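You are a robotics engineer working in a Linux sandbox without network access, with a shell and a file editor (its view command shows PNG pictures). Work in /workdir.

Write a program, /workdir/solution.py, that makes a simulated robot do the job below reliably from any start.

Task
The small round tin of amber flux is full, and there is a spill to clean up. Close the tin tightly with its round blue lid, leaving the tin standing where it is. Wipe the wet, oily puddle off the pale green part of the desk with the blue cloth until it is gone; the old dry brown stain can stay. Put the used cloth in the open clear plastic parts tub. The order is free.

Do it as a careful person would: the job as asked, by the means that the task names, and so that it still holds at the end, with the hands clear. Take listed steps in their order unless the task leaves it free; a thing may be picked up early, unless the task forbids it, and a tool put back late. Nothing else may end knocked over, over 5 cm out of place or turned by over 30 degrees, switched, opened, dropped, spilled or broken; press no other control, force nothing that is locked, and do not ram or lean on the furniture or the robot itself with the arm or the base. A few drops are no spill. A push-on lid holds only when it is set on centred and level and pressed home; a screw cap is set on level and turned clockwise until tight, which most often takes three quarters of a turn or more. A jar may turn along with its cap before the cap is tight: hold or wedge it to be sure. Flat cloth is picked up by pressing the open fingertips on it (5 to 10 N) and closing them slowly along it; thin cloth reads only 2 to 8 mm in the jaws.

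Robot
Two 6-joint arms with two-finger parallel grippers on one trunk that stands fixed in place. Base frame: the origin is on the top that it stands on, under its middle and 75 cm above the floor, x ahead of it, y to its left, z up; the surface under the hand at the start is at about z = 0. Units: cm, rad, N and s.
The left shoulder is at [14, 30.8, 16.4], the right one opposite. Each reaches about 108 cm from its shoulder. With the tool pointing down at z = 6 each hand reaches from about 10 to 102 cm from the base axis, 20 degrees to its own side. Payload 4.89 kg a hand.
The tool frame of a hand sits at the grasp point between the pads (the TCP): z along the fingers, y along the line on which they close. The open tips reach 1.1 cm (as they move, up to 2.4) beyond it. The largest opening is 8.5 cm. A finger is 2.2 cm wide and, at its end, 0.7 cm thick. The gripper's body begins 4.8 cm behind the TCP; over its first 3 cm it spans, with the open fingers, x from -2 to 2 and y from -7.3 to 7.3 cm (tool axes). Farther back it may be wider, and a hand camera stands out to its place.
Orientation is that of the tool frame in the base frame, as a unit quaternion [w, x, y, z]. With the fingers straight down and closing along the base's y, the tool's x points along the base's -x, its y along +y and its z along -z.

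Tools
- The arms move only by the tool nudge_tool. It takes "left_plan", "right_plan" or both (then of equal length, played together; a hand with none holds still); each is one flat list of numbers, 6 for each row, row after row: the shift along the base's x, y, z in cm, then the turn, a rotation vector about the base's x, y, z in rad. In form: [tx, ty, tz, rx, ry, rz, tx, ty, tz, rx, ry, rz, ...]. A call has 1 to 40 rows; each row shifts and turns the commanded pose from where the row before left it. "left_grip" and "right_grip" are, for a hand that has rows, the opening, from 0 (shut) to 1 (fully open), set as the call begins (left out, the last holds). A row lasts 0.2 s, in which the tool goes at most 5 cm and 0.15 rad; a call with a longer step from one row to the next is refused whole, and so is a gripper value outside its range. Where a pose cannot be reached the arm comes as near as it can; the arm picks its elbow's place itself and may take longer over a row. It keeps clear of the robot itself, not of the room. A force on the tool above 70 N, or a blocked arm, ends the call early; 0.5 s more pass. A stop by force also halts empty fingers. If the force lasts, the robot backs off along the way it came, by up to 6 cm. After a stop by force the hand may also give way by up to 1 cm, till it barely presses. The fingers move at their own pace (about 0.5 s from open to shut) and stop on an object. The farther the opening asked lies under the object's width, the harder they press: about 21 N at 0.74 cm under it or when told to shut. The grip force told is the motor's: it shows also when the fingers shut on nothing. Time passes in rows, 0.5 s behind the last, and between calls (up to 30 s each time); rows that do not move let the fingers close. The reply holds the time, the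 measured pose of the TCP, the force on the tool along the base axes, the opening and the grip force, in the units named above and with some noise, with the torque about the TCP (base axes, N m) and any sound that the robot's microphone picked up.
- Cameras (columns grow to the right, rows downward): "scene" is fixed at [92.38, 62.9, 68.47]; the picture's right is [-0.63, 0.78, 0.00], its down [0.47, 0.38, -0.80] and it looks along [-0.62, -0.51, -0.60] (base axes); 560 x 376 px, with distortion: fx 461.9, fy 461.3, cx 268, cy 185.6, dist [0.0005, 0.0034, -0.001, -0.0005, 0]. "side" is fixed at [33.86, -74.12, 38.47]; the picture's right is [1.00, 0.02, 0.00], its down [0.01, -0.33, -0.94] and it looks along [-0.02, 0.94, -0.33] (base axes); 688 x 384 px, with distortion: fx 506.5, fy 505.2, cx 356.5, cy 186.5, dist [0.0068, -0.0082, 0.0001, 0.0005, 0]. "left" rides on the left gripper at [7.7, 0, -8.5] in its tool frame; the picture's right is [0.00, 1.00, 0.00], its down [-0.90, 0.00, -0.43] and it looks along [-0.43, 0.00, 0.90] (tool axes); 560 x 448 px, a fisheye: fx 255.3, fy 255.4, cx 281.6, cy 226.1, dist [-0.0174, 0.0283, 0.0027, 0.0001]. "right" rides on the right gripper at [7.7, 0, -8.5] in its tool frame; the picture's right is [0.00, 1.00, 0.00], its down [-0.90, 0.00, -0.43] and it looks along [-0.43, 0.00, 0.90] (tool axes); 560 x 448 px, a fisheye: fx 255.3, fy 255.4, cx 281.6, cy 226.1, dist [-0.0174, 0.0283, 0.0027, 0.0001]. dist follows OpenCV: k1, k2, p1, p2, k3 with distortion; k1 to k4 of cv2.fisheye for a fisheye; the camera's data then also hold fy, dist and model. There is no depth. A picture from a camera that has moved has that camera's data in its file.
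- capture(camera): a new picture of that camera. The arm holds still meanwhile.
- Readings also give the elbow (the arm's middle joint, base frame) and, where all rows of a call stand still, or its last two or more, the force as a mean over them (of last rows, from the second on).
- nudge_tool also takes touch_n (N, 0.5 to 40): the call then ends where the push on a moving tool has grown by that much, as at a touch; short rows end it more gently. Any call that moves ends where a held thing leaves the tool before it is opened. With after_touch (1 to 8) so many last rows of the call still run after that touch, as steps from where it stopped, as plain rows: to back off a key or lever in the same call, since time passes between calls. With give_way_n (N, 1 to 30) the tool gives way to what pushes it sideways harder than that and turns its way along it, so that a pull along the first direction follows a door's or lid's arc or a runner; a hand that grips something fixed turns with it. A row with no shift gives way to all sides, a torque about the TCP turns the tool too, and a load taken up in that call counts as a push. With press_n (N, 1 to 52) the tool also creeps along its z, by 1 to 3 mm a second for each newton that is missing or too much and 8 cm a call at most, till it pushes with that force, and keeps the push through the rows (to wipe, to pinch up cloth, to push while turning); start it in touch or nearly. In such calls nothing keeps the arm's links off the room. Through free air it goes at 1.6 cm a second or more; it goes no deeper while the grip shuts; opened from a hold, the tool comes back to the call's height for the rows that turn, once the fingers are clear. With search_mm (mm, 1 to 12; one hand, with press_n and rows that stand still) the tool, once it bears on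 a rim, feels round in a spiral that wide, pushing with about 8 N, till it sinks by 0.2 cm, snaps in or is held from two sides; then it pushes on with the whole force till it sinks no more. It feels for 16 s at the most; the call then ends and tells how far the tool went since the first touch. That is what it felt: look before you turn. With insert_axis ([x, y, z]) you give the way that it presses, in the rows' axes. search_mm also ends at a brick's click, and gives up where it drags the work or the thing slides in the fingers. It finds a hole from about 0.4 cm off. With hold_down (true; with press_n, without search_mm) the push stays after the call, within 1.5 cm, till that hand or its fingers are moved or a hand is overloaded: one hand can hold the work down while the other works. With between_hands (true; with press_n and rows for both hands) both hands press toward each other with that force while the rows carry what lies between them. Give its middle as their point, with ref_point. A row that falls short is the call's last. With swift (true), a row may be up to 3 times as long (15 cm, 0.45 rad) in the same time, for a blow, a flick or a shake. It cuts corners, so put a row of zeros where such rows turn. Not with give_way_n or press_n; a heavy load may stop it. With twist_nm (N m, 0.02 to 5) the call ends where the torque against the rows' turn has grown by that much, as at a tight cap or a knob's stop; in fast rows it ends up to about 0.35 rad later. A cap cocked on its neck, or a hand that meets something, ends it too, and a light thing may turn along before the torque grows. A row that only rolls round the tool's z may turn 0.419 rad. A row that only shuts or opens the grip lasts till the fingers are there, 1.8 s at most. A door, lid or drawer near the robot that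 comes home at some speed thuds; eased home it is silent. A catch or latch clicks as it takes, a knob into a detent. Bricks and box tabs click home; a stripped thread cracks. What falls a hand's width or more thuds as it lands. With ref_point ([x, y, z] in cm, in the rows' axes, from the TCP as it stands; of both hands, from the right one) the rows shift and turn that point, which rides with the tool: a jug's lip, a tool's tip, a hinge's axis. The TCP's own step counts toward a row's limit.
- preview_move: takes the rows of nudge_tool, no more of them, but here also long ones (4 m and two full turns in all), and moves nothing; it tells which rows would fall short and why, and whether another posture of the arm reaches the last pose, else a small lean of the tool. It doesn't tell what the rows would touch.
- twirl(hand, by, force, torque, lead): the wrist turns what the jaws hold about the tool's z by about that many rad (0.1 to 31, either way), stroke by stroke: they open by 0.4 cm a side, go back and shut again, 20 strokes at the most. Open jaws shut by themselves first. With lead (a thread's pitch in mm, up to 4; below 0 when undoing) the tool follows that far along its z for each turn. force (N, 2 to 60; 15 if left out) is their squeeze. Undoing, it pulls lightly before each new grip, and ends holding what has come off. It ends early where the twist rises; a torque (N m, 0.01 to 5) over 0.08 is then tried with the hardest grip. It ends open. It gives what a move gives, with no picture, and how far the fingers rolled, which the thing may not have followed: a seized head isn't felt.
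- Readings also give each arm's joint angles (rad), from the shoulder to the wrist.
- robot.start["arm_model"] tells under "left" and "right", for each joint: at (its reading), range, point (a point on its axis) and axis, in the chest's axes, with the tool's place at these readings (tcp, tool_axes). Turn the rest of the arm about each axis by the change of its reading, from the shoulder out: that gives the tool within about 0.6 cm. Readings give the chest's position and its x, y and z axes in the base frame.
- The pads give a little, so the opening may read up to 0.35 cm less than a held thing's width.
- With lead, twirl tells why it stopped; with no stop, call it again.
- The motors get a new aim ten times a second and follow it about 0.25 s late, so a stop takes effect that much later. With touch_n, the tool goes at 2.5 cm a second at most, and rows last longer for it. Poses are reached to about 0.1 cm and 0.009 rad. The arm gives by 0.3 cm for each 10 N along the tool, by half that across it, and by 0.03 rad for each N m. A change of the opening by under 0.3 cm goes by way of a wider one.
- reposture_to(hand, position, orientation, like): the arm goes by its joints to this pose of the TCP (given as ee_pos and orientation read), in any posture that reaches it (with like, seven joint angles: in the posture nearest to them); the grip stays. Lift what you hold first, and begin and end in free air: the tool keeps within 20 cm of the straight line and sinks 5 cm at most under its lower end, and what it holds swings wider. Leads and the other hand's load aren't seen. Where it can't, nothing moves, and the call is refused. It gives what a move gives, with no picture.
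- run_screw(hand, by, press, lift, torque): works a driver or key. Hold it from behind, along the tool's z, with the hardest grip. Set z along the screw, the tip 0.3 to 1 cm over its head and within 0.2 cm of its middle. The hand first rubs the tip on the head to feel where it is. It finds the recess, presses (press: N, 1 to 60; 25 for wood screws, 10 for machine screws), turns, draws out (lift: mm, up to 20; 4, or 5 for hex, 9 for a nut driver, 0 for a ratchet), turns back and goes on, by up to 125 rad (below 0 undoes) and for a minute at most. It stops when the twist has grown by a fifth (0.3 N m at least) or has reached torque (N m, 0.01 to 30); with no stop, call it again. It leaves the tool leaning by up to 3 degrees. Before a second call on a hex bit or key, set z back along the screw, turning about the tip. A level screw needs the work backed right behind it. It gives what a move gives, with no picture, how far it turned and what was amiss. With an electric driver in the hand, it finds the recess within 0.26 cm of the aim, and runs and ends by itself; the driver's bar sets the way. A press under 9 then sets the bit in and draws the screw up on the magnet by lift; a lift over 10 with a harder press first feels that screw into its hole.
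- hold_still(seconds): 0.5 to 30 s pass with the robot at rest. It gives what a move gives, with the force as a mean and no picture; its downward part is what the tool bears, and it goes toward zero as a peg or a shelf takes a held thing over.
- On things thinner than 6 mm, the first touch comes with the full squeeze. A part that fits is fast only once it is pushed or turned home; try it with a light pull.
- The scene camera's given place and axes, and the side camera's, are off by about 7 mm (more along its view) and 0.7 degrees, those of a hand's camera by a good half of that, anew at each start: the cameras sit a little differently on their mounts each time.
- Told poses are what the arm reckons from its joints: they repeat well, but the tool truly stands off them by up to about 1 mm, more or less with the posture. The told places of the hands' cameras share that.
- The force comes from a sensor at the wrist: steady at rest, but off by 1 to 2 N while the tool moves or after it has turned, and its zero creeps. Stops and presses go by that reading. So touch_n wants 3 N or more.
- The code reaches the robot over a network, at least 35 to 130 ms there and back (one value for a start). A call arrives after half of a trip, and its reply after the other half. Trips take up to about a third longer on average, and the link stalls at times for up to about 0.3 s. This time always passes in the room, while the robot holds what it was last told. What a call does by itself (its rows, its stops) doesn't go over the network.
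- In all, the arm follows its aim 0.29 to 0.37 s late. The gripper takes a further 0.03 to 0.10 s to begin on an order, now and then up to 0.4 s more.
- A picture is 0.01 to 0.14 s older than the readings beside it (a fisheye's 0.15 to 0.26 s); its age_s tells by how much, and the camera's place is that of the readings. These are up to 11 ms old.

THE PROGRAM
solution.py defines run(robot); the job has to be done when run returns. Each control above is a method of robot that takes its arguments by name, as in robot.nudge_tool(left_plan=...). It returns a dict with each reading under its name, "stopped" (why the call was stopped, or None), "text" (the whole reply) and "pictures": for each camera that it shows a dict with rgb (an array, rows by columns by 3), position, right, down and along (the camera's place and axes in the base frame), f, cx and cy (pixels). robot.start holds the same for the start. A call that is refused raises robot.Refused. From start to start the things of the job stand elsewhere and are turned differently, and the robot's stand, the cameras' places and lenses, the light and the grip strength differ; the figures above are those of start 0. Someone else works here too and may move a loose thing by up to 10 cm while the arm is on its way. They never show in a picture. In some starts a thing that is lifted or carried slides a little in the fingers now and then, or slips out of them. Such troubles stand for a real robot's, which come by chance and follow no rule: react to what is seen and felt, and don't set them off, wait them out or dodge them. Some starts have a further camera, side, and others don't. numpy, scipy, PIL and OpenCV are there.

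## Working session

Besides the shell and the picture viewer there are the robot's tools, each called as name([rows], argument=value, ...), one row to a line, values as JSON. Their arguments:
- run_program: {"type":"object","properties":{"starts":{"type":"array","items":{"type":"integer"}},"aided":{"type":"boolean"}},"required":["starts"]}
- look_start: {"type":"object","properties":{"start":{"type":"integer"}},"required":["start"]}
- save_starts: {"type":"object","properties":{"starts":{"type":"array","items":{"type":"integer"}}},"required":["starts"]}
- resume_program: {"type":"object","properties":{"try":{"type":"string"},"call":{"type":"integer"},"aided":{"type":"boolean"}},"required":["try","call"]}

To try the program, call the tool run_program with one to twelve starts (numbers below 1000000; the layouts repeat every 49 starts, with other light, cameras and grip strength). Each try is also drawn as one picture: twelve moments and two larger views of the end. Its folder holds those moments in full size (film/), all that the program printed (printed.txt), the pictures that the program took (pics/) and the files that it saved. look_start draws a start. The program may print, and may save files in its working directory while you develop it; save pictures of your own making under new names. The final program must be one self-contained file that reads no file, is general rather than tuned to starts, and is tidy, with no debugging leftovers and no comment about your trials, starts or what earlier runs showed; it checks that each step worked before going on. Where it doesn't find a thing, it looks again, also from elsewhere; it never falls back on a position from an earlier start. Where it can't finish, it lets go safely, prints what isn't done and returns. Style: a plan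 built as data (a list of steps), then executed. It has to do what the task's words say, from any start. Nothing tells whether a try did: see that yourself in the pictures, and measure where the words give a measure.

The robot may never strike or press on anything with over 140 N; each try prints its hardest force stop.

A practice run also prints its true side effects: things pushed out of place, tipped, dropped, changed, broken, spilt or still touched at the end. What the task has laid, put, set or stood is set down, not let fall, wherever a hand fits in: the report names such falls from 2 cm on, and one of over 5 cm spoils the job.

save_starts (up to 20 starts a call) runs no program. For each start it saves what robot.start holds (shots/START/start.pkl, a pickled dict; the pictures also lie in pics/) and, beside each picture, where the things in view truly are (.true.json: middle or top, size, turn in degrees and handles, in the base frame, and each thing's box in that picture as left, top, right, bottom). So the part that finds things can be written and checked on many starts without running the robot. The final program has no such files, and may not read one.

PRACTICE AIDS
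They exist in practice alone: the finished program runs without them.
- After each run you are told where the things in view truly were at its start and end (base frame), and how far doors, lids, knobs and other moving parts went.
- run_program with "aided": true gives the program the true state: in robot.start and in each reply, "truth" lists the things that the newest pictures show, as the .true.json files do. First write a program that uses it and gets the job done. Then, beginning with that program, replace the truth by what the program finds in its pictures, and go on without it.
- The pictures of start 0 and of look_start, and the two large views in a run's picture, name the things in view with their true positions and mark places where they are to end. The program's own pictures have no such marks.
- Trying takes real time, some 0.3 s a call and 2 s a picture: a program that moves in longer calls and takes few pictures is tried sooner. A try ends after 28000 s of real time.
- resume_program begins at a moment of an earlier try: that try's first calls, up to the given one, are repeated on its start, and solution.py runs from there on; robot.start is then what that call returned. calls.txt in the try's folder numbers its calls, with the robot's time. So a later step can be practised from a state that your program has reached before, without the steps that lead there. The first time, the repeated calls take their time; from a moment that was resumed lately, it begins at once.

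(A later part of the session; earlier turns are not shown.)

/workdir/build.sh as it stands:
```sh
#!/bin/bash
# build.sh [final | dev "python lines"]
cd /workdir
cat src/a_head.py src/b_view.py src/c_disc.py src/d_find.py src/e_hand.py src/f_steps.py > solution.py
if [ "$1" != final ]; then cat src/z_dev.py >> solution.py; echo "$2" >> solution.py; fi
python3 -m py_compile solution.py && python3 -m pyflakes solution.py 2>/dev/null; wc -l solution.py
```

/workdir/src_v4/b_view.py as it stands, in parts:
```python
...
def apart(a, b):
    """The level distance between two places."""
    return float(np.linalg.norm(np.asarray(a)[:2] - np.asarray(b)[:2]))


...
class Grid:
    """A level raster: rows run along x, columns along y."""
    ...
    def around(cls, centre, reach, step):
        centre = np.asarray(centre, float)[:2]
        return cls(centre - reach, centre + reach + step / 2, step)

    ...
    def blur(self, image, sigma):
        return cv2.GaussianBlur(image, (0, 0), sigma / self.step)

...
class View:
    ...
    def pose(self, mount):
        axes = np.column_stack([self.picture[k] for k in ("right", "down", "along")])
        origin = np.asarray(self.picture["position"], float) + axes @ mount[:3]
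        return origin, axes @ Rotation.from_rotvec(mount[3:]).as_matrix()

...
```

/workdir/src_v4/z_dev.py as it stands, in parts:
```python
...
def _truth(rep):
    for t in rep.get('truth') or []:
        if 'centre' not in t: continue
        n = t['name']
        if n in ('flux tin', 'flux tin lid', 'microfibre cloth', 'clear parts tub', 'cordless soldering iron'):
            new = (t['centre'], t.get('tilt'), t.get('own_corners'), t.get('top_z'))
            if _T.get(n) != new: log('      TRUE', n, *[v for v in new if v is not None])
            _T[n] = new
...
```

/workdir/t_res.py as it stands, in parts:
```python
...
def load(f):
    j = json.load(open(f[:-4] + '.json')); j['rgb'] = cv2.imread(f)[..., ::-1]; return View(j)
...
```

run_program(starts=[30,31,32,33,34,35,36,37,38,39])

```text
start 30: the program ran to its end; ended at 203 s after 101 calls; force stops 0; side effects: none; picture: runs/029_start30/film.png
truly, at the start (base frame, cm): flux tin middle [40.1, 28.7, 0.9], turned 77.0 degrees; microfibre cloth middle [50.7, 45.2, 0.3], its own corners [[61.8, 35.2, 0.3], [61.0, 55.6, 0.3], [40.4, 54.8, 0.3], [41.2, 34.4, 0.4]], 100% lying open; clear parts tub top [46.8, -13.9, 1.6], turned 125.0 degrees; black pen middle [50.7, 4.0, 0.8], turned 55.0 degrees; cordless soldering iron middle [35.4, 0.0, 3.4], turned 90.0 degrees; pink plastic hook middle [46.4, -3.8, 0.7], turned -120.0 degrees; pink pull tab middle [45.3, -9.8, 1.8], turned -144.0 degrees; white power bank middle [57.9, 6.5, 1.3], turned 34.0 degrees; clear parts tub middle [46.9, -13.8, 4.1], turned 125.0 degrees; spare slide switch middle [52.8, -10.2, 2.0], turned 33.0 degrees; cell charger plug middle [27.5, 52.7, 5.6], turned 0.0 degrees; soldering iron stand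 middle [35.4, -2.8, 2.0], turned 90.0 degrees; patterned trimmer body middle [46.6, -14.1, 2.7], turned -169.0 degrees; flux tin lid middle [50.0, 15.0, 0.3], turned 90.0 degrees; precision screwdriver middle [55.8, -9.4, 0.9], turned 61.0 degrees; black plastic cap middle [61.7, -3.7, 0.9], turned 45.0 degrees
truly, at the end (base frame, cm): flux tin middle [40.1, 28.3, 0.9], turned 67.0 degrees; microfibre cloth middle [47.0, -13.9, 4.7], its own corners [[54.2, -15.3, 5.0], [50.7, -10.2, 2.6], [40.9, -14.9, 3.6], [43.7, -19.9, 4.4]], 39% lying open; clear parts tub top [46.9, -13.9, 1.6], turned 125.0 degrees; clear parts tub middle [46.9, -13.9, 4.1], turned 125.0 degrees; patterned trimmer body middle [46.6, -14.1, 2.7], turned -169.0 degrees; spare slide switch middle [52.8, -10.2, 2.0], turned 33.0 degrees; black trimmer stand middle [45.5, -19.4, 3.1], turned 125.0 degrees; pink pull tab middle [45.3, -9.8, 1.8], turned -144.0 degrees; precision screwdriver middle [55.8, -9.4, 0.9], turned 61.0 degrees; wire nippers handle middle [46.4, -19.1, 0.8], turned to 0.0 degrees (shut -10.0, open 0.0); trimmer power button middle [57.9, -20.1, 1.0], slid to -0.0 (shut 0.0, open 0.1); trimmer cover middle [59.4, -17.6, 1.0], turned 57.0 degrees; wire nippers middle [43.9, -19.0, 0.9], turned 116.0 degrees; pink plastic hook middle [46.4, -3.8, 0.7], turned -120.0 degrees; wooden pry stick middle [43.9, -24.9, 1.2], turned 54.0 degrees; trimmer housing middle [54.3, -27.1, 1.0], turned 100.0 degrees
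truly, parts that move: vise wing screw turns from 5160 (shut) to -2160 (open) degrees: -0 at the start, -0 to -0 on the way, -0 at the end; vise jaw slides from -9 (shut) to 22 (open) mm: -0 at the start, -0 to -0 on the way, -0 at the end; curved tweezers leg turns from 0 (shut) to 3 (open) degrees: -0 at the start, -0 to -0 on the way, -0 at the end; soldering iron button slides from 0 (shut) to 1 (open) mm: -0 at the start, -0 to -0 on the way, -0 at the end; cell charger spring contact slides from -1 (shut) to 2 (open) mm: -0.6 at the start, -0.6 to -0.6 on the way, -0.6 at the end; charger button slides from 0 (shut) to 1 (open) mm: -0 at the start, -0 to -0 on the way, -0 at the end; wire nippers handle turns from -10 (shut) to 0 (open) degrees: 0 at the start, 0 to 0 on the way, 0 at the end; trimmer power button slides from 0 (shut) to 1 (open) mm: -0 at the start, -0 to -0 on the way, -0 at the end
done: close the tin
done: wipe up the puddle
done: put the cloth in the tub

start 31: the program ran to its end; ended at 190 s after 100 calls; force stops 0; side effects: none; picture: runs/029_start31/film.png
truly, at the start (base frame, cm): flux tin middle [27.5, 12.2, 0.9], turned -20.0 degrees; microfibre cloth middle [45.7, 45.2, 0.3], its own corners [[56.8, 35.2, 0.3], [56.0, 55.6, 0.3], [35.4, 54.8, 0.3], [36.2, 34.4, 0.4]], 100% lying open; clear parts tub top [41.8, -13.9, 1.6], turned 125.0 degrees; black plastic cap middle [56.7, -3.7, 0.9], turned 45.0 degrees; precision screwdriver middle [50.8, -9.4, 0.9], turned 61.0 degrees; spare slide switch middle [47.8, -10.2, 2.0], turned 33.0 degrees; white power bank middle [52.9, 6.5, 1.3], turned 34.0 degrees; clear parts tub middle [41.9, -13.8, 4.1], turned 125.0 degrees; trimmer cover middle [54.4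, -17.6, 1.0], turned 57.0 degrees; black pen middle [45.7, 4.0, 0.8], turned 55.0 degrees; pink pull tab middle [40.3, -9.8, 1.8], turned -144.0 degrees; patterned trimmer body middle [41.6, -14.1, 2.7], turned -169.0 degrees; pink plastic hook middle [41.4, -3.8, 0.7], turned -120.0 degrees; trimmer power button middle [52.9, -20.1, 1.0], slid to -0.0 (shut 0.0, open 0.1); black trimmer stand middle [40.5, -19.4, 3.1], turned 125.0 degrees; wire nippers handle middle [41.4, -19.1, 0.8], turned to 0.0 degrees (shut -10.0, open 0.0)
truly, at the end (base frame, cm): flux tin middle [28.0, 12.0, 0.9], turned -20.0 degrees; microfibre cloth middle [42.1, -13.5, 4.7], its own corners [[47.6, -12.8, 1.9], [44.9, -11.0, 2.7], [36.2, -16.4, 3.7], [38.4, -20.3, 4.5]], 39% lying open; clear parts tub top [41.9, -13.9, 1.6], turned 125.0 degrees; clear parts tub middle [41.9, -13.8, 4.1], turned 125.0 degrees; patterned trimmer body middle [41.6, -14.1, 2.7], turned -169.0 degrees; spare slide switch middle [47.8, -10.2, 2.0], turned 33.0 degrees; black trimmer stand middle [40.5, -19.4, 3.1], turned 125.0 degrees; pink pull tab middle [40.3, -9.8, 1.8], turned -144.0 degrees; precision screwdriver middle [50.8, -9.4, 0.9], turned 61.0 degrees; wire nippers handle middle [41.4, -19.1, 0.8], turned to 0.0 degrees (shut -10.0, open 0.0); trimmer power button middle [52.9, -20.1, 1.0], slid to -0.0 (shut 0.0, open 0.1); trimmer cover middle [54.4, -17.6, 1.0], turned 57.0 degrees; wire nippers middle [38.9, -19.0, 0.9], turned 116.0 degrees; pink plastic hook middle [41.4, -3.8, 0.7], turned -120.0 degrees; wooden pry stick middle [38.9, -24.9, 1.2], turned 54.0 degrees; trimmer housing middle [49.3, -27.1, 1.0], turned 100.0 degrees
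truly, parts that move: trimmer power button slides from 0 (shut) to 1 (open) mm: -0 at the start, -0 to -0 on the way, -0 at the end; wire nippers handle turns from -10 (shut) to 0 (open) degrees: 0 at the start, 0 to 0 on the way, 0 at the end; vise wing screw turns from 5160 (shut) to -2160 (open) degrees: -0 at the start, -0 to -0 on the way, -0 at the end; circuit board spring contact slides from -1 (shut) to 2 (open) mm: -0.3 at the start, -0.3 to -0.3 on the way, -0.3 at the end; vise jaw slides from -9 (shut) to 22 (open) mm: -0 at the start, -0 to -0 on the way, -0 at the end; brass motor cam turns from 0 (shut) to 360 (open) degrees: -0 at the start, -0 to -0 on the way, -0 at the end; curved tweezers leg turns from 0 (shut) to 3 (open) degrees: -0 at the start, -0 to -0 on the way, -0 at the end; cell charger spring contact slides from -1 (shut) to 2 (open) mm: -0.6 at the start, -0.6 to -0.6 on the way, -0.6 at the end
done: close the tin
done: wipe up the puddle
done: put the cloth in the tub

start 32: the program ran to its end; ended at 221 s after 106 calls; force stops 0; side effects: none; picture: runs/029_start32/film.png
truly, at the start (base frame, cm): flux tin middle [18.7, 29.1, 0.9], turned -119.0 degrees; microfibre cloth middle [45.7, 45.2, 0.3], its own corners [[56.8, 35.2, 0.3], [56.0, 55.6, 0.3], [35.4, 54.8, 0.3], [36.2, 34.4, 0.4]], 100% lying open; clear parts tub top [41.8, -13.9, 1.6], turned 125.0 degrees; black pen middle [45.7, 4.0, 0.8], turned 55.0 degrees; spare slide switch middle [47.8, -10.2, 2.0], turned 33.0 degrees; white power bank middle [52.9, 6.5, 1.3], turned 34.0 degrees; pink plastic hook middle [41.4, -3.8, 0.7], turned -120.0 degrees; precision screwdriver middle [50.8, -9.4, 0.9], turned 61.0 degrees; black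 plastic cap middle [56.7, -3.7, 0.9], turned 45.0 degrees; pink pull tab middle [40.3, -9.8, 1.8], turned -144.0 degrees; clear parts tub middle [41.9, -13.8, 4.1], turned 125.0 degrees; soldering iron button middle [30.4, -1.8, 4.4], slid to -0.0 (shut 0.0, open 0.1); patterned trimmer body middle [41.6, -14.1, 2.7], turned -169.0 degrees; cordless soldering iron middle [30.4, 0.0, 3.4], turned 90.0 degrees; flux tin lid middle [45.0, 15.0, 0.3], turned 90.0 degrees; soldering iron stand middle [30.4, -2.8, 2.0], turned 90.0 degrees
truly, at the end (base frame, cm): flux tin middle [18.1, 29.2, 0.9], turned -118.0 degrees; microfibre cloth middle [41.5, -14.7, 5.2], its own corners [[50.8, -13.2, 2.0], [42.9, -10.2, 3.3], [34.1, -16.9, 1.9], [42.4, -19.4, 4.5]], 30% lying open; clear parts tub top [41.8, -13.9, 1.6], turned 125.0 degrees; clear parts tub middle [41.8, -13.8, 4.1], turned 125.0 degrees; patterned trimmer body middle [41.6, -14.1, 2.7], turned -169.0 degrees; spare slide switch middle [47.8, -10.2, 2.0], turned 33.0 degrees; black trimmer stand middle [40.4, -19.6, 3.1], turned 125.0 degrees; pink pull tab middle [40.3, -9.8, 1.8], turned -144.0 degrees; wire nippers handle middle [41.4, -19.1, 0.8], turned to 0.0 degrees (shut -10.0, open 0.0); precision screwdriver middle [50.8, -9.4, 0.9], turned 61.0 degrees; trimmer power button middle [52.9, -20.1, 1.0], slid to -0.0 (shut 0.0, open 0.1); trimmer cover middle [54.4, -17.6, 1.0], turned 57.0 degrees; wire nippers middle [38.9, -19.0, 0.9], turned 116.0 degrees; wooden pry stick middle [38.9, -24.9, 1.2], turned 54.0 degrees; pink plastic hook middle [41.4, -3.8, 0.7], turned -120.0 degrees; trimmer housing middle [49.3, -27.1, 1.0], turned 100.0 degrees
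truly, parts that move: soldering iron button slides from 0 (shut) to 1 (open) mm: -0 at the start, -0 to -0 on the way, -0 at the end; vise wing screw turns from 5160 (shut) to -2160 (open) degrees: -0 at the start, -0 to -0 on the way, -0 at the end; circuit board spring contact slides from -1 (shut) to 2 (open) mm: -0.3 at the start, -0.3 to -0.3 on the way, -0.3 at the end; vise jaw slides from -9 (shut) to 22 (open) mm: -0 at the start, -0 to -0 on the way, -0 at the end; curved tweezers leg turns from 0 (shut) to 3 (open) degrees: -0 at the start, -0 to -0 on the way, -0 at the end; cell charger spring contact slides from -1 (shut) to 2 (open) mm: -0.6 at the start, -0.6 to -0.6 on the way, -0.6 at the end; charger button slides from 0 (shut) to 1 (open) mm: -0 at the start, -0 to -0 on the way, -0 at the end; trimmer power button slides from 0 (shut) to 1 (open) mm: -0 at the start, -0 to -0 on the way, -0 at the end
done: close the tin
done: wipe up the puddle
done: put the cloth in the tub

start 33: the program ran to its end; ended at 210 s after 101 calls; force stops 0; side effects: none; picture: runs/029_start33/film.png
truly, at the start (base frame, cm): flux tin middle [34.2, 5.8, 0.9], turned 68.0 degrees; microfibre cloth middle [50.7, 40.2, 0.3], its own corners [[61.8, 30.2, 0.3], [61.0, 50.6, 0.3], [40.4, 49.8, 0.3], [41.2, 29.4, 0.4]], 100% lying open; clear parts tub top [46.8, -18.9, 1.6], turned 125.0 degrees; spare slide switch middle [52.8, -15.2, 2.0], turned 33.0 degrees; black plastic cap middle [61.7, -8.7, 0.9], turned 45.0 degrees; precision screwdriver middle [55.8, -14.4, 0.9], turned 61.0 degrees; white power bank middle [57.9, 1.5, 1.3], turned 34.0 degrees; black pen middle [50.7, -1.0, 0.8], turned 55.0 degrees; clear parts tub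 middle [46.9, -18.8, 4.1], turned 125.0 degrees; pink plastic hook middle [46.4, -8.8, 0.7], turned -120.0 degrees; pink pull tab middle [45.3, -14.8, 1.8], turned -144.0 degrees; patterned trimmer body middle [46.6, -19.1, 2.7], turned -169.0 degrees; soldering iron button middle [35.4, -6.8, 4.4], slid to -0.0 (shut 0.0, open 0.1); trimmer cover middle [59.4, -22.6, 1.0], turned 57.0 degrees; cordless soldering iron middle [35.4, -5.0, 3.4], turned 90.0 degrees; trimmer power button middle [57.9, -25.1, 1.0], slid to -0.0 (shut 0.0, open 0.1)
truly, at the end (base frame, cm): flux tin middle [34.3, 6.4, 0.9], turned 68.0 degrees; microfibre cloth middle [46.3, -18.4, 4.8], its own corners [[52.4, -13.8, 2.1], [50.3, -15.9, 2.1], [41.4, -22.6, 3.0], [45.0, -24.2, 4.9]], 35% lying open; clear parts tub top [46.9, -18.9, 1.6], turned 125.0 degrees; clear parts tub middle [46.9, -18.9, 4.1], turned 125.0 degrees; patterned trimmer body middle [46.6, -19.1, 2.7], turned -169.0 degrees; spare slide switch middle [52.8, -15.2, 2.0], turned 33.0 degrees; black trimmer stand middle [45.5, -24.4, 3.1], turned 125.0 degrees; pink pull tab middle [45.3, -14.8, 1.8], turned -144.0 degrees; precision screwdriver middle [55.8, -14.4, 0.9], turned 61.0 degrees; wire nippers handle middle [46.4, -24.1, 0.8], turned to 0.0 degrees (shut -10.0, open 0.0); trimmer power button middle [57.9, -25.1, 1.0], slid to -0.0 (shut 0.0, open 0.1); trimmer cover middle [59.4, -22.6, 1.0], turned 57.0 degrees; wire nippers middle [43.9, -24.0, 0.9], turned 116.0 degrees; pink plastic hook middle [46.4, -8.8, 0.7], turned -120.0 degrees; wooden pry stick middle [43.9, -29.9, 1.2], turned 54.0 degrees; trimmer housing middle [54.3, -32.1, 1.0], turned 100.0 degrees
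truly, parts that move: soldering iron button slides from 0 (shut) to 1 (open) mm: -0 at the start, -0 to -0 on the way, -0 at the end; trimmer power button slides from 0 (shut) to 1 (open) mm: -0 at the start, -0 to -0 on the way, -0 at the end; vise wing screw turns from 5160 (shut) to -2160 (open) degrees: -0 at the start, -0 to -0 on the way, -0 at the end; vise jaw slides from -9 (shut) to 22 (open) mm: -0 at the start, -0 to -0 on the way, -0 at the end; brass motor cam turns from 0 (shut) to 360 (open) degrees: -0 at the start, -0 to -0 on the way, -0 at the end; curved tweezers leg turns from 0 (shut) to 3 (open) degrees: -0 at the start, -0 to -0 on the way, -0 at the end; cell charger spring contact slides from -1 (shut) to 2 (open) mm: -0.6 at the start, -0.6 to -0.6 on the way, -0.6 at the end; charger button slides from 0 (shut) to 1 (open) mm: -0 at the start, -0 to -0 on the way, -0 at the end
done: close the tin
done: wipe up the puddle
done: put the cloth in the tub

start 34: the program ran to its end; ended at 309 s after 162 calls; force stops 0; side effects: none; picture: runs/029_start34/film.png
truly, at the start (base frame, cm): flux tin middle [11.6, 14.6, 0.9], turned -32.0 degrees; microfibre cloth middle [45.7, 45.2, 0.3], its own corners [[56.8, 35.2, 0.3], [56.0, 55.6, 0.3], [35.4, 54.8, 0.3], [36.2, 34.4, 0.4]], 100% lying open; clear parts tub top [41.8, -13.9, 1.6], turned 125.0 degrees; spare slide switch middle [47.8, -10.2, 2.0], turned 33.0 degrees; black pen middle [45.7, 4.0, 0.8], turned 55.0 degrees; pink plastic hook middle [41.4, -3.8, 0.7], turned -120.0 degrees; clear parts tub middle [41.9, -13.8, 4.1], turned 125.0 degrees; white power bank middle [52.9, 6.5, 1.3], turned 34.0 degrees; precision screwdriver middle [50.8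, -9.4, 0.9], turned 61.0 degrees; pink pull tab middle [40.3, -9.8, 1.8], turned -144.0 degrees; black plastic cap middle [56.7, -3.7, 0.9], turned 45.0 degrees; soldering iron button middle [30.4, -1.8, 4.4], slid to -0.0 (shut 0.0, open 0.1); patterned trimmer body middle [41.6, -14.1, 2.7], turned -169.0 degrees; cordless soldering iron middle [30.4, 0.0, 3.4], turned 90.0 degrees; cell charger plug middle [22.5, 52.7, 5.6], turned 0.0 degrees; flux tin lid middle [45.0, 15.0, 0.3], turned 90.0 degrees
truly, at the end (base frame, cm): flux tin middle [11.0, 14.7, 0.9], turned -32.0 degrees; microfibre cloth middle [42.0, -12.4, 4.7], its own corners [[49.5, -14.8, 1.9], [46.5, -9.8, 2.4], [33.9, -13.1, 1.9], [42.3, -18.7, 2.4]], 36% lying open; clear parts tub top [41.8, -13.8, 1.6], turned 125.0 degrees; clear parts tub middle [41.8, -13.8, 4.1], turned 125.0 degrees; patterned trimmer body middle [41.6, -14.1, 2.7], turned -169.0 degrees; spare slide switch middle [47.8, -10.2, 2.0], turned 33.0 degrees; pink pull tab middle [40.3, -9.8, 1.8], turned -144.0 degrees; black trimmer stand middle [40.5, -19.4, 3.1], turned 125.0 degrees; precision screwdriver middle [50.8, -9.4, 0.9], turned 61.0 degrees; wire nippers handle middle [41.4, -19.1, 0.8], turned to 0.0 degrees (shut -10.0, open 0.0); trimmer power button middle [52.9, -20.1, 1.0], slid to -0.0 (shut 0.0, open 0.1); trimmer cover middle [54.4, -17.6, 1.0], turned 57.0 degrees; wire nippers middle [38.9, -19.0, 0.9], turned 116.0 degrees; pink plastic hook middle [41.4, -3.8, 0.7], turned -120.0 degrees; black plastic cap middle [56.7, -3.7, 0.9], turned 45.0 degrees; wooden pry stick middle [38.9, -24.9, 1.2], turned 54.0 degrees
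truly, parts that move: soldering iron button slides from 0 (shut) to 1 (open) mm: -0 at the start, -0 to -0 on the way, -0 at the end; vise wing screw turns from 5160 (shut) to -2160 (open) degrees: -0 at the start, -0 to -0 on the way, -0 at the end; circuit board spring contact slides from -1 (shut) to 2 (open) mm: -0.3 at the start, -0.3 to -0.3 on the way, -0.3 at the end; vise jaw slides from -9 (shut) to 22 (open) mm: -0 at the start, -0 to -0 on the way, -0 at the end; brass motor cam turns from 0 (shut) to 360 (open) degrees: -0 at the start, -0 to -0 on the way, -0 at the end; curved tweezers leg turns from 0 (shut) to 3 (open) degrees: -0 at the start, -0 to -0 on the way, -0 at the end; charger button slides from 0 (shut) to 1 (open) mm: -0 at the start, -0 to -0 on the way, -0 at the end; cell charger spring contact slides from -1 (shut) to 2 (open) mm: -0.6 at the start, -0.6 to -0.6 on the way, -0.6 at the end
carry_lid: the lid slipped out of the fingers
done: close the tin
done: wipe up the puddle
done: put the cloth in the tub

start 35: the program ran to its end; ended at 197 s after 100 calls; force stops 0; side effects: none; picture: runs/029_start35/film.png
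truly, at the start (base frame, cm): flux tin middle [35.5, 13.7, 0.9], turned 93.0 degrees; microfibre cloth middle [45.7, 40.2, 0.3], its own corners [[56.8, 30.2, 0.3], [56.0, 50.6, 0.3], [35.4, 49.8, 0.3], [36.2, 29.4, 0.4]], 100% lying open; clear parts tub top [41.8, -18.9, 1.6], turned 125.0 degrees; black plastic cap middle [56.7, -8.7, 0.9], turned 45.0 degrees; white power bank middle [52.9, 1.5, 1.3], turned 34.0 degrees; precision screwdriver middle [50.8, -14.4, 0.9], turned 61.0 degrees; black pen middle [45.7, -1.0, 0.8], turned 55.0 degrees; spare slide switch middle [47.8, -15.2, 2.0], turned 33.0 degrees; pink plastic hook middle [41.4, -8.8, 0.7], turned -120.0 degrees; clear parts tub middle [41.9, -18.8, 4.1], turned 125.0 degrees; pink pull tab middle [40.3, -14.8, 1.8], turned -144.0 degrees; trimmer cover middle [54.4, -22.6, 1.0], turned 57.0 degrees; patterned trimmer body middle [41.6, -19.1, 2.7], turned -169.0 degrees; flux tin lid middle [45.0, 10.0, 0.3], turned 90.0 degrees; trimmer power button middle [52.9, -25.1, 1.0], slid to -0.0 (shut 0.0, open 0.1); soldering iron button middle [30.4, -6.8, 4.4], slid to -0.0 (shut 0.0, open 0.1)
truly, at the end (base frame, cm): flux tin middle [36.1, 13.7, 0.9], turned 92.0 degrees; microfibre cloth middle [41.5, -18.4, 5.0], its own corners [[49.5, -19.7, 2.1], [47.0, -13.9, 1.9], [35.5, -19.6, 3.6], [41.0, -24.6, 3.3]], 35% lying open; clear parts tub top [41.8, -18.9, 1.6], turned 125.0 degrees; clear parts tub middle [41.9, -18.9, 4.1], turned 125.0 degrees; patterned trimmer body middle [41.6, -19.1, 2.7], turned -169.0 degrees; spare slide switch middle [47.8, -15.2, 2.0], turned 33.0 degrees; black trimmer stand middle [40.5, -24.4, 3.1], turned 125.0 degrees; pink pull tab middle [40.3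, -14.8, 1.8], turned -144.0 degrees; precision screwdriver middle [50.8, -14.4, 0.9], turned 61.0 degrees; wire nippers handle middle [41.4, -24.1, 0.8], turned to 0.0 degrees (shut -10.0, open 0.0); trimmer power button middle [52.9, -25.1, 1.0], slid to -0.0 (shut 0.0, open 0.1); trimmer cover middle [54.4, -22.6, 1.0], turned 57.0 degrees; wire nippers middle [38.9, -24.0, 0.9], turned 116.0 degrees; pink plastic hook middle [41.4, -8.8, 0.7], turned -120.0 degrees; wooden pry stick middle [38.9, -29.9, 1.2], turned 54.0 degrees; trimmer housing middle [49.3, -32.1, 1.0], turned 100.0 degrees
truly, parts that move: trimmer power button slides from 0 (shut) to 1 (open) mm: -0 at the start, -0 to -0 on the way, -0 at the end; soldering iron button slides from 0 (shut) to 1 (open) mm: -0 at the start, -0 to -0 on the way, -0 at the end; circuit board spring contact slides from -1 (shut) to 2 (open) mm: -0.3 at the start, -0.3 to -0.3 on the way, -0.3 at the end; vise wing screw turns from 5160 (shut) to -2160 (open) degrees: -0 at the start, -0 to -0 on the way, -0 at the end; curved tweezers leg turns from 0 (shut) to 3 (open) degrees: -0 at the start, -0 to -0 on the way, -0 at the end; vise jaw slides from -9 (shut) to 22 (open) mm: -0 at the start, -0 to -0 on the way, -0 at the end; cell charger spring contact slides from -1 (shut) to 2 (open) mm: -0.6 at the start, -0.6 to -0.6 on the way, -0.6 at the end; charger button slides from 0 (shut) to 1 (open) mm: -0 at the start, -0 to -0 on the way, -0 at the end
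done: close the tin
done: wipe up the puddle
done: put the cloth in the tub

start 36: the program ran to its end; ended at 350 s after 204 calls; force stops 0; side effects: none; picture: runs/029_start36/film.png
truly, at the start (base frame, cm): flux tin middle [34.5, 14.8, 0.9], turned 30.0 degrees; microfibre cloth middle [50.7, 45.2, 0.3], its own corners [[61.8, 35.2, 0.3], [61.0, 55.6, 0.3], [40.4, 54.8, 0.3], [41.2, 34.4, 0.4]], 100% lying open; clear parts tub top [46.8, -13.9, 1.6], turned 125.0 degrees; soldering iron button middle [35.4, -1.8, 4.4], slid to -0.0 (shut 0.0, open 0.1); cordless soldering iron middle [35.4, 0.0, 3.4], turned 90.0 degrees; pink plastic hook middle [46.4, -3.8, 0.7], turned -120.0 degrees; clear parts tub middle [46.9, -13.8, 4.1], turned 125.0 degrees; pink pull tab middle [45.3, -9.8, 1.8], turned -144.0 degrees; black pen middle [50.7, 4.0, 0.8], turned 55.0 degrees; spare slide switch middle [52.8, -10.2, 2.0], turned 33.0 degrees; patterned trimmer body middle [46.6, -14.1, 2.7], turned -169.0 degrees; white power bank middle [57.9, 6.5, 1.3], turned 34.0 degrees; precision screwdriver middle [55.8, -9.4, 0.9], turned 61.0 degrees; soldering iron stand middle [35.4, -2.8, 2.0], turned 90.0 degrees; black plastic cap middle [61.7, -3.7, 0.9], turned 45.0 degrees; cell charger spring contact middle [33.7, 31.2, 3.0], slid to -0.06 (shut -0.1, open 0.2)
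truly, at the end (base frame, cm): flux tin middle [34.2, 14.5, 0.9], turned 31.0 degrees; microfibre cloth middle [46.4, -14.0, 4.9], its own corners [[52.6, -11.0, 2.7], [47.8, -7.6, 2.5], [42.3, -19.5, 1.9], [44.2, -20.9, 4.5]], 32% lying open; clear parts tub top [46.9, -13.9, 1.6], turned 125.0 degrees; clear parts tub middle [46.9, -13.9, 4.1], turned 125.0 degrees; patterned trimmer body middle [46.6, -14.1, 2.7], turned -169.0 degrees; spare slide switch middle [52.8, -10.2, 2.0], turned 33.0 degrees; black trimmer stand middle [45.5, -19.4, 3.1], turned 125.0 degrees; pink pull tab middle [45.3, -9.8, 1.8], turned -144.0 degrees; precision screwdriver middle [55.8, -9.4, 0.9], turned 61.0 degrees; wire nippers handle middle [46.4, -19.1, 0.8], turned to 0.0 degrees (shut -10.0, open 0.0); trimmer cover middle [59.4, -17.6, 1.0], turned 57.0 degrees; wire nippers middle [43.9, -19.0, 0.9], turned 116.0 degrees; pink plastic hook middle [46.4, -3.8, 0.7], turned -120.0 degrees; wooden pry stick middle [43.9, -24.9, 1.2], turned 54.0 degrees; trimmer housing middle [54.3, -27.1, 1.0], turned 100.0 degrees; black plastic cap middle [61.7, -3.7, 0.9], turned 45.0 degrees
truly, parts that move: soldering iron button slides from 0 (shut) to 1 (open) mm: -0 at the start, -0 to -0 on the way, -0 at the end; cell charger spring contact slides from -1 (shut) to 2 (open) mm: -0.6 at the start, -0.6 to -0.6 on the way, -0.6 at the end; vise wing screw turns from 5160 (shut) to -2160 (open) degrees: -0 at the start, -0 to -0 on the way, -0 at the end; vise jaw slides from -9 (shut) to 22 (open) mm: -0 at the start, -0 to -0 on the way, -0 at the end; curved tweezers leg turns from 0 (shut) to 3 (open) degrees: -0 at the start, -0 to -0 on the way, -0 at the end; charger button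 slides from 0 (shut) to 1 (open) mm: -0 at the start, -0 to -0 on the way, -0 at the end; power bank button slides from 0 (shut) to 1 (open) mm: -0 at the start, -0 to -0 on the way, -0 at the end; wire nippers handle turns from -10 (shut) to 0 (open) degrees: 0 at the start, 0 to 0 on the way, 0 at the end
press_lid: the lid did not go home
done: close the tin
done: wipe up the puddle
done: put the cloth in the tub

start 37: the program ran to its end; ended at 200 s after 100 calls; force stops 0; side effects: none; picture: runs/029_start37/film.png
truly, at the start (base frame, cm): flux tin middle [27.5, 6.4, 0.9], turned -117.0 degrees; microfibre cloth middle [45.7, 40.2, 0.3], its own corners [[56.8, 30.2, 0.3], [56.0, 50.6, 0.3], [35.4, 49.8, 0.3], [36.2, 29.4, 0.4]], 100% lying open; clear parts tub top [41.8, -18.9, 1.6], turned 125.0 degrees; white power bank middle [52.9, 1.5, 1.3], turned 34.0 degrees; black plastic cap middle [56.7, -8.7, 0.9], turned 45.0 degrees; black pen middle [45.7, -1.0, 0.8], turned 55.0 degrees; precision screwdriver middle [50.8, -14.4, 0.9], turned 61.0 degrees; spare slide switch middle [47.8, -15.2, 2.0], turned 33.0 degrees; pink plastic hook middle [41.4, -8.8, 0.7], turned -120.0 degrees; clear parts tub middle [41.9, -18.8, 4.1], turned 125.0 degrees; pink pull tab middle [40.3, -14.8, 1.8], turned -144.0 degrees; flux tin lid middle [45.0, 10.0, 0.3], turned 90.0 degrees; patterned trimmer body middle [41.6, -19.1, 2.7], turned -169.0 degrees; trimmer cover middle [54.4, -22.6, 1.0], turned 57.0 degrees; trimmer power button middle [52.9, -25.1, 1.0], slid to -0.0 (shut 0.0, open 0.1); soldering iron button middle [30.4, -6.8, 4.4], slid to -0.0 (shut 0.0, open 0.1)
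truly, at the end (base frame, cm): flux tin middle [28.1, 6.0, 0.9], turned -117.0 degrees; microfibre cloth middle [41.2, -17.4, 5.0], its own corners [[49.6, -19.7, 1.9], [46.1, -14.8, 1.9], [32.6, -20.4, 1.9], [37.6, -22.8, 3.0]], 32% lying open; clear parts tub top [41.8, -18.8, 1.6], turned 125.0 degrees; clear parts tub middle [41.8, -18.8, 4.1], turned 125.0 degrees; patterned trimmer body middle [41.6, -19.1, 2.7], turned -169.0 degrees; spare slide switch middle [47.8, -15.2, 2.0], turned 33.0 degrees; black trimmer stand middle [40.5, -24.4, 3.1], turned 125.0 degrees; pink pull tab middle [40.3, -14.8, 1.8], turned -144.0 degrees; precision screwdriver middle [50.8, -14.4, 0.9], turned 61.0 degrees; wire nippers handle middle [41.4, -24.1, 0.8], turned to 0.0 degrees (shut -10.0, open 0.0); trimmer power button middle [52.9, -25.1, 1.0], slid to -0.0 (shut 0.0, open 0.1); trimmer cover middle [54.4, -22.6, 1.0], turned 57.0 degrees; wire nippers middle [38.9, -24.0, 0.9], turned 116.0 degrees; pink plastic hook middle [41.4, -8.8, 0.7], turned -120.0 degrees; wooden pry stick middle [38.9, -29.9, 1.2], turned 54.0 degrees; trimmer housing middle [49.3, -32.1, 1.0], turned 100.0 degrees
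truly, parts that move: trimmer power button slides from 0 (shut) to 1 (open) mm: -0 at the start, -0 to -0 on the way, -0 at the end; soldering iron button slides from 0 (shut) to 1 (open) mm: -0 at the start, -0 to -0 on the way, -0 at the end; vise wing screw turns from 5160 (shut) to -2160 (open) degrees: -0 at the start, -0 to -0 on the way, -0 at the end; curved tweezers leg turns from 0 (shut) to 3 (open) degrees: -0 at the start, -0 to -0 on the way, -0 at the end; vise jaw slides from -9 (shut) to 22 (open) mm: -0 at the start, -0 to -0 on the way, -0 at the end; cell charger spring contact slides from -1 (shut) to 2 (open) mm: -0.6 at the start, -0.6 to -0.6 on the way, -0.6 at the end; charger button slides from 0 (shut) to 1 (open) mm: -0 at the start, -0 to -0 on the way, -0 at the end; wire nippers handle turns from -10 (shut) to 0 (open) degrees: 0 at the start, 0 to 0 on the way, 0 at the end
done: close the tin
done: wipe up the puddle
done: put the cloth in the tub

start 38: the program ran to its end; ended at 195 s after 101 calls; force stops 0; side effects: none; picture: runs/029_start38/film.png
truly, at the start (base frame, cm): flux tin middle [59.1, 32.5, 0.9], turned -154.0 degrees; microfibre cloth middle [50.7, 50.2, 0.3], its own corners [[61.8, 40.2, 0.3], [61.0, 60.6, 0.3], [40.4, 59.8, 0.3], [41.2, 39.4, 0.4]], 100% lying open; clear parts tub top [46.8, -8.9, 1.6], turned 125.0 degrees; clear parts tub middle [46.9, -8.8, 4.1], turned 125.0 degrees; pink pull tab middle [45.3, -4.8, 1.8], turned -144.0 degrees; soldering iron button middle [35.4, 3.2, 4.4], slid to -0.0 (shut 0.0, open 0.1); patterned trimmer body middle [46.6, -9.1, 2.7], turned -169.0 degrees; spare slide switch middle [52.8, -5.2, 2.0], turned 33.0 degrees; pink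 plastic hook middle [46.4, 1.2, 0.7], turned -120.0 degrees; cordless soldering iron middle [35.4, 5.0, 3.4], turned 90.0 degrees; black pen middle [50.7, 9.0, 0.8], turned 55.0 degrees; precision screwdriver middle [55.8, -4.4, 0.9], turned 61.0 degrees; soldering iron stand middle [35.4, 2.2, 2.0], turned 90.0 degrees; black trimmer stand middle [45.5, -14.4, 3.1], turned 125.0 degrees; black plastic cap middle [61.7, 1.3, 0.9], turned 45.0 degrees; white power bank middle [57.9, 11.5, 1.3], turned 34.0 degrees
truly, at the end (base frame, cm): flux tin middle [59.4, 33.5, 0.9], turned -166.0 degrees; microfibre cloth middle [46.8, -8.6, 4.9], its own corners [[56.6, -8.3, 1.9], [49.5, -6.4, 3.2], [40.7, -8.9, 3.3], [44.3, -14.9, 4.4]], 37% lying open; clear parts tub top [46.8, -8.9, 1.6], turned 125.0 degrees; clear parts tub middle [46.8, -8.9, 4.1], turned 125.0 degrees; patterned trimmer body middle [46.6, -9.1, 2.7], turned -169.0 degrees; spare slide switch middle [52.8, -5.2, 2.0], turned 33.0 degrees; black trimmer stand middle [45.5, -14.4, 3.1], turned 125.0 degrees; pink pull tab middle [45.3, -4.8, 1.8], turned -144.0 degrees; precision screwdriver middle [55.8, -4.4, 0.9], turned 61.0 degrees; wire nippers handle middle [46.4, -14.1, 0.8], turned to 0.0 degrees (shut -10.0, open 0.0); trimmer cover middle [59.4, -12.6, 1.0], turned 57.0 degrees; wire nippers middle [43.9, -14.0, 0.9], turned 116.0 degrees; pink plastic hook middle [46.4, 1.2, 0.7], turned -120.0 degrees; wooden pry stick middle [43.9, -19.9, 1.2], turned 54.0 degrees; trimmer housing middle [54.3, -22.1, 1.0], turned 100.0 degrees; black plastic cap middle [61.7, 1.3, 0.9], turned 45.0 degrees
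truly, parts that move: soldering iron button slides from 0 (shut) to 1 (open) mm: -0 at the start, -0 to -0 on the way, -0 at the end; vise wing screw turns from 5160 (shut) to -2160 (open) degrees: -0 at the start, -0 to -0 on the way, -0 at the end; vise jaw slides from -9 (shut) to 22 (open) mm: -0 at the start, -0 to -0 on the way, -0 at the end; curved tweezers leg turns from 0 (shut) to 3 (open) degrees: -0 at the start, -0 to -0 on the way, -0 at the end; cell charger spring contact slides from -1 (shut) to 2 (open) mm: -0.6 at the start, -0.6 to -0.6 on the way, -0.6 at the end; charger button slides from 0 (shut) to 1 (open) mm: -0 at the start, -0 to -0 on the way, -0 at the end; power bank button slides from 0 (shut) to 1 (open) mm: -0 at the start, -0 to -0 on the way, -0 at the end; wire nippers handle turns from -10 (shut) to 0 (open) degrees: 0 at the start, 0 to 0 on the way, 0 at the end
done: close the tin
done: wipe up the puddle
done: put the cloth in the tub

start 39: the program ran to its end; ended at 201 s after 102 calls; force stops 0; side effects: none; picture: runs/029_start39/film.png
truly, at the start (base frame, cm): flux tin middle [14.2, 9.9, 0.9], turned -174.0 degrees; microfibre cloth middle [45.7, 40.2, 0.3], its own corners [[56.8, 30.2, 0.3], [56.0, 50.6, 0.3], [35.4, 49.8, 0.3], [36.2, 29.4, 0.4]], 100% lying open; clear parts tub top [41.8, -18.9, 1.6], turned 125.0 degrees; black pen middle [45.7, -1.0, 0.8], turned 55.0 degrees; white power bank middle [52.9, 1.5, 1.3], turned 34.0 degrees; pink plastic hook middle [41.4, -8.8, 0.7], turned -120.0 degrees; flux tin lid middle [45.0, 10.0, 0.3], turned 90.0 degrees; black plastic cap middle [56.7, -8.7, 0.9], turned 45.0 degrees; soldering iron button middle [30.4, -6.8,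 4.4], slid to -0.0 (shut 0.0, open 0.1); spare slide switch middle [47.8, -15.2, 2.0], turned 33.0 degrees; precision screwdriver middle [50.8, -14.4, 0.9], turned 61.0 degrees; pink pull tab middle [40.3, -14.8, 1.8], turned -144.0 degrees; cordless soldering iron middle [30.4, -5.0, 3.4], turned 90.0 degrees; clear parts tub middle [41.9, -18.8, 4.1], turned 125.0 degrees; patterned trimmer body middle [41.6, -19.1, 2.7], turned -169.0 degrees; soldering iron stand middle [30.4, -7.8, 2.0], turned 90.0 degrees
truly, at the end (base frame, cm): flux tin middle [13.6, 9.9, 0.9], turned -174.0 degrees; microfibre cloth middle [41.8, -18.9, 4.9], its own corners [[48.9, -20.2, 1.9], [46.4, -14.0, 2.6], [35.7, -21.4, 2.5], [38.7, -25.0, 4.5]], 38% lying open; clear parts tub top [41.9, -18.9, 1.6], turned 125.0 degrees; clear parts tub middle [41.9, -18.9, 4.1], turned 125.0 degrees; patterned trimmer body middle [41.6, -19.1, 2.7], turned -169.0 degrees; spare slide switch middle [47.8, -15.2, 2.0], turned 33.0 degrees; black trimmer stand middle [40.5, -24.4, 3.1], turned 125.0 degrees; pink pull tab middle [40.3, -14.8, 1.8], turned -144.0 degrees; precision screwdriver middle [50.8, -14.4, 0.9], turned 61.0 degrees; wire nippers handle middle [41.4, -24.1, 0.8], turned to 0.0 degrees (shut -10.0, open 0.0); trimmer cover middle [54.4, -22.6, 1.0], turned 57.0 degrees; wire nippers middle [38.9, -24.0, 0.9], turned 116.0 degrees; pink plastic hook middle [41.4, -8.8, 0.7], turned -120.0 degrees; wooden pry stick middle [38.9, -29.9, 1.2], turned 54.0 degrees; trimmer housing middle [49.3, -32.1, 1.0], turned 100.0 degrees; black plastic cap middle [56.7, -8.7, 0.9], turned 45.0 degrees
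truly, parts that move: soldering iron button slides from 0 (shut) to 1 (open) mm: -0 at the start, -0 to -0 on the way, -0 at the end; vise wing screw turns from 5160 (shut) to -2160 (open) degrees: -0 at the start, -0 to -0 on the way, -0 at the end; curved tweezers leg turns from 0 (shut) to 3 (open) degrees: -0 at the start, -0 to -0 on the way, -0 at the end; vise jaw slides from -9 (shut) to 22 (open) mm: -0 at the start, -0 to -0 on the way, -0 at the end; trimmer power button slides from 0 (shut) to 1 (open) mm: -0 at the start, -0 to -0 on the way, -0 at the end; charger button slides from 0 (shut) to 1 (open) mm: -0 at the start, -0 to -0 on the way, -0 at the end; cell charger spring contact slides from -1 (shut) to 2 (open) mm: -0.6 at the start, -0.6 to -0.6 on the way, -0.6 at the end; wire nippers handle turns from -10 (shut) to 0 (open) degrees: 0 at the start, 0 to 0 on the way, 0 at the end
done: close the tin
done: wipe up the puddle
done: put the cloth in the tub
```

```bash
cd /workdir; ls runs/029_start36 runs/029_start36/film; ls runs/029_start36/pics | grep png | tr '\n' ' '; echo; sed -n '48,72p' runs/029_start36/calls.txt | cut -c1-260; cat t_res.py
```

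```text
runs/029_start36:
calls.txt
film
film.png
pics
printed.txt
solution.py

runs/029_start36/film:
00_0s.png
01_21s.png
02_48s.png
03_68s.png
04_87s.png
05_108s.png
06_140s.png
07_167s.png
08_199s.png
09_236s.png
10_298s.png
11_350s.png
000_left.png 000_right.png 000_scene.png 000_side.png 005_left.png 008_left.png 013_left.png 017_left.png 020_left.png 026_left.png 028_left.png 033_left.png 036_left.png 040_left.png 045_left.png 048_left.png 050_left.png 055_left.png 058_left.png 082_left.png 086_left.png 090_left.png 093_left.png 106_left.png 109_left.png 113_left.png 124_left.png 134_left.png 139_left.png 142_left.png 145_left.png 151_left.png 153_left.png 157_left.png 161_left.png 164_left.png 169_left.png 171_left.png 174_left.png 178_left.png 180_left.png 198_left.png 201_left.png 205_left.png 207_left.png 223_left.png 227_left.png 230_left.png 236_left.png 
48 60.9 s nudge_tool
49 61.0 s capture
50 63.9 s nudge_tool
51 65.2 s nudge_tool
52 67.8 s nudge_tool
53 71.3 s nudge_tool
54 73.8 s nudge_tool
55 75.8 s nudge_tool
56 77.9 s nudge_tool
57 80.4 s nudge_tool
58 82.2 s nudge_tool
59 84.2 s nudge_tool
60 87.4 s nudge_tool
61 89.1 s nudge_tool
62 91.6 s nudge_tool
63 93.8 s nudge_tool
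64 95.7 s nudge_tool
65 96.0 s preview_move
66 98.9 s nudge_tool
67 99.0 s capture
68 100.5 s nudge_tool
69 100.6 s preview_move
70 103.9 s nudge_tool
71 104.0 s capture
72 104.0 s preview_move
import sys, json, glob, cv2, numpy as np
src = ''.join(open('/workdir/src/' + f).read() for f in ('a_head.py', 'b_view.py', 'c_disc.py', 'd_find.py'))
exec(src)
def load(f):
    j = json.load(open(f[:-4] + '.json')); j['rgb'] = cv2.imread(f)[..., ::-1]; return View(j)
def tile(f, c):
    g = Grid.around(c, 9, 0.06); rgb, seen = load(f).plan(g, 0)
    b = g.blur(rgb, 0.1); t = np.log((b[..., 1] + 12) / (b[..., 2] + 12)); t -= np.median(t)
    l = lightness(b); l = l - g.blur(l, 1.5)
    return np.vstack([rgb[..., ::-1].astype(np.uint8), cv2.cvtColor(np.clip(100 + 900 * t, 0, 255).astype(np.uint8), cv2.COLOR_GRAY2BGR), cv2.cvtColor(np.clip(128 + 900 * l, 0, 255).astype(np.uint8), cv2.COLOR_GRAY2BGR)])
if __name__ == '__main__':
    c = tuple(map(float, sys.argv[1].split(',')))
    cv2.imwrite('/workdir/v/a.png', np.hstack([tile(f, c) for f in sys.argv[2:]]))
```

```bash
cd /workdir; cat > t_verify.py <<'EOF'
import sys, json, glob, cv2, numpy as np
from t_res import *
def plan(f, c, reach, z, n=150):
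    g = Grid.around(c, reach, 2 * reach / n); rgb, seen = load(f).plan(g, z)
    return cv2.resize(rgb[..., ::-1].astype(np.uint8), (n, n)), g, rgb
def column(d, tin, cloth0):
    fs = sorted(f for f in glob.glob(d + '/pics/*.png') if not f.split('/')[-1].startswith('000'))
    tcp = {}
    for f in fs:
        j = json.load(open(f[:-4] + '.json')); p = np.array(j['position']); tcp[f] = p
    puddle = np.array(cloth0) - (1.8, 19.7)
    ft = [f for f in fs if 19 < tcp[f][2] < 20 and apart(tcp[f], tin) < 9][-1]
    fb = [f for f in fs if 24 < tcp[f][2] < 25][-1]
    fa = [f for f in fs if 27 < tcp[f][2] < 28][-1]
    a, g, rgb = plan(fa, puddle, 8, 0)
    b = g.blur(rgb, 0.12); t = np.log((b[..., 1] + 12) / (b[..., 2] + 12)); t -= np.median(t)
    t = cv2.resize(cv2.cvtColor(np.clip(100 + 700 * t, 0, 255).astype(np.uint8), cv2.COLOR_GRAY2BGR), (150, 150))
    tub = np.array(cloth0) - (3.8, 59.0)
    im = np.vstack([plan(ft, tin, 4, 1.9)[0], plan(fb, puddle, 8, 0)[0], a, t, plan(fs[-1], tub, 14, 6)[0]])
    cv2.putText(im, d.split('start')[-1], (3, 16), 0, 0.6, (0, 255, 255), 2)
    return im
batch = sys.argv[1]
cols = [column(f'runs/{batch}_start{k}', tuple(map(float, t.split(','))), tuple(map(float, c.split(',')))) for k, t, c in (a.split(':') for a in sys.argv[2:])]
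cv2.imwrite('v/a.png', np.hstack(cols))
EOF
python3 t_verify.py 029 30:40.1,28.3:50.7,45.2 31:28,12:45.7,45.2 32:18.1,29.2:45.7,45.2 33:34.3,6.4:50.7,40.2 34:11,14.7:45.7,45.2 35:36.1,13.7:45.7,40.2 36:34.2,14.5:50.7,45.2 37:28.1,6:45.7,40.2 38:59.4,33.5:50.7,50.2 39:13.6,9.9:45.7,40.2
```

```text
(no output)
```

View /workdir/v/a.png

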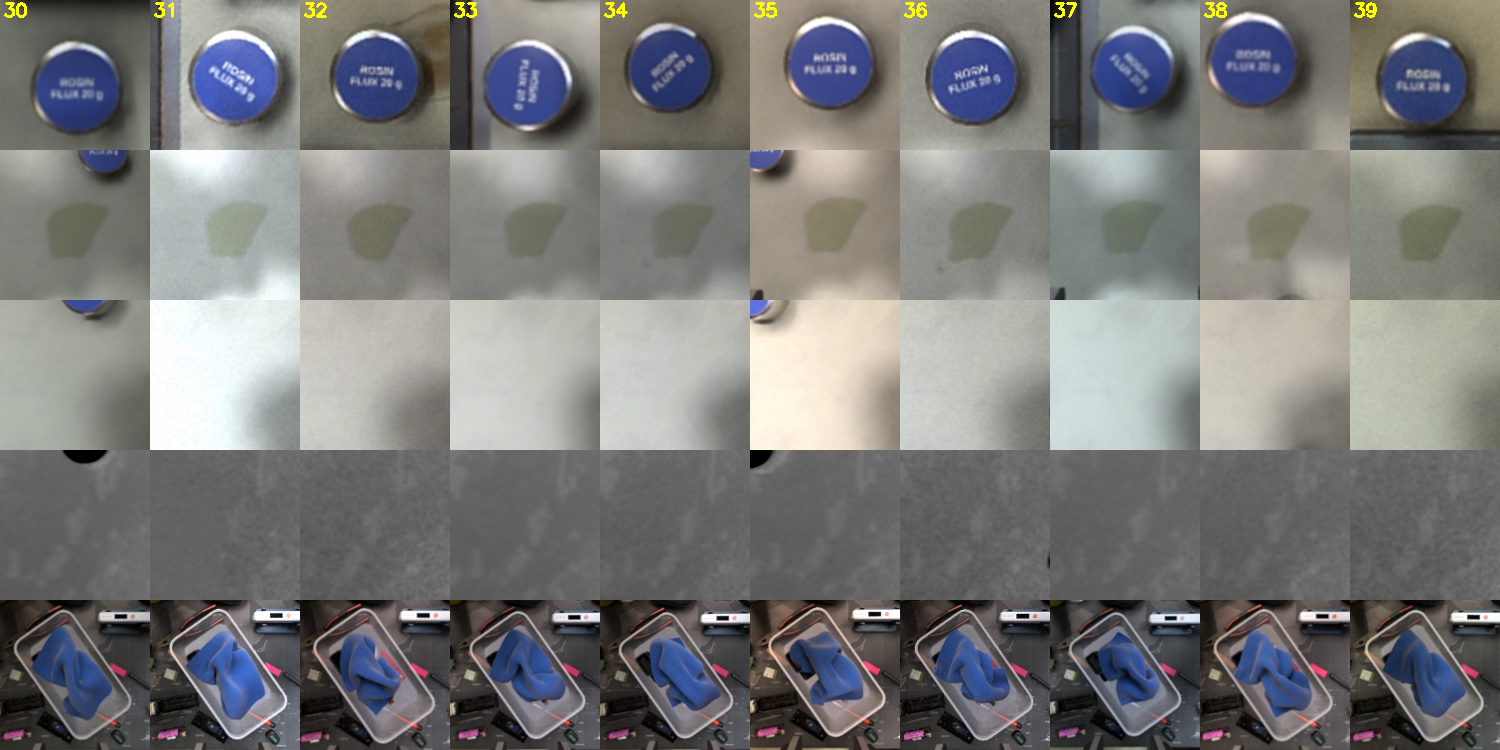

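```bash
cd /workdir; sed -i "s/new = (t\['centre'\], t.get('tilt'), /new = (t['centre'], t.get('tilt'), t.get('yaw') if n == 'flux tin' else None, /" src/z_dev.py; ./build.sh dev ""
```

```text
1199 solution.py
```

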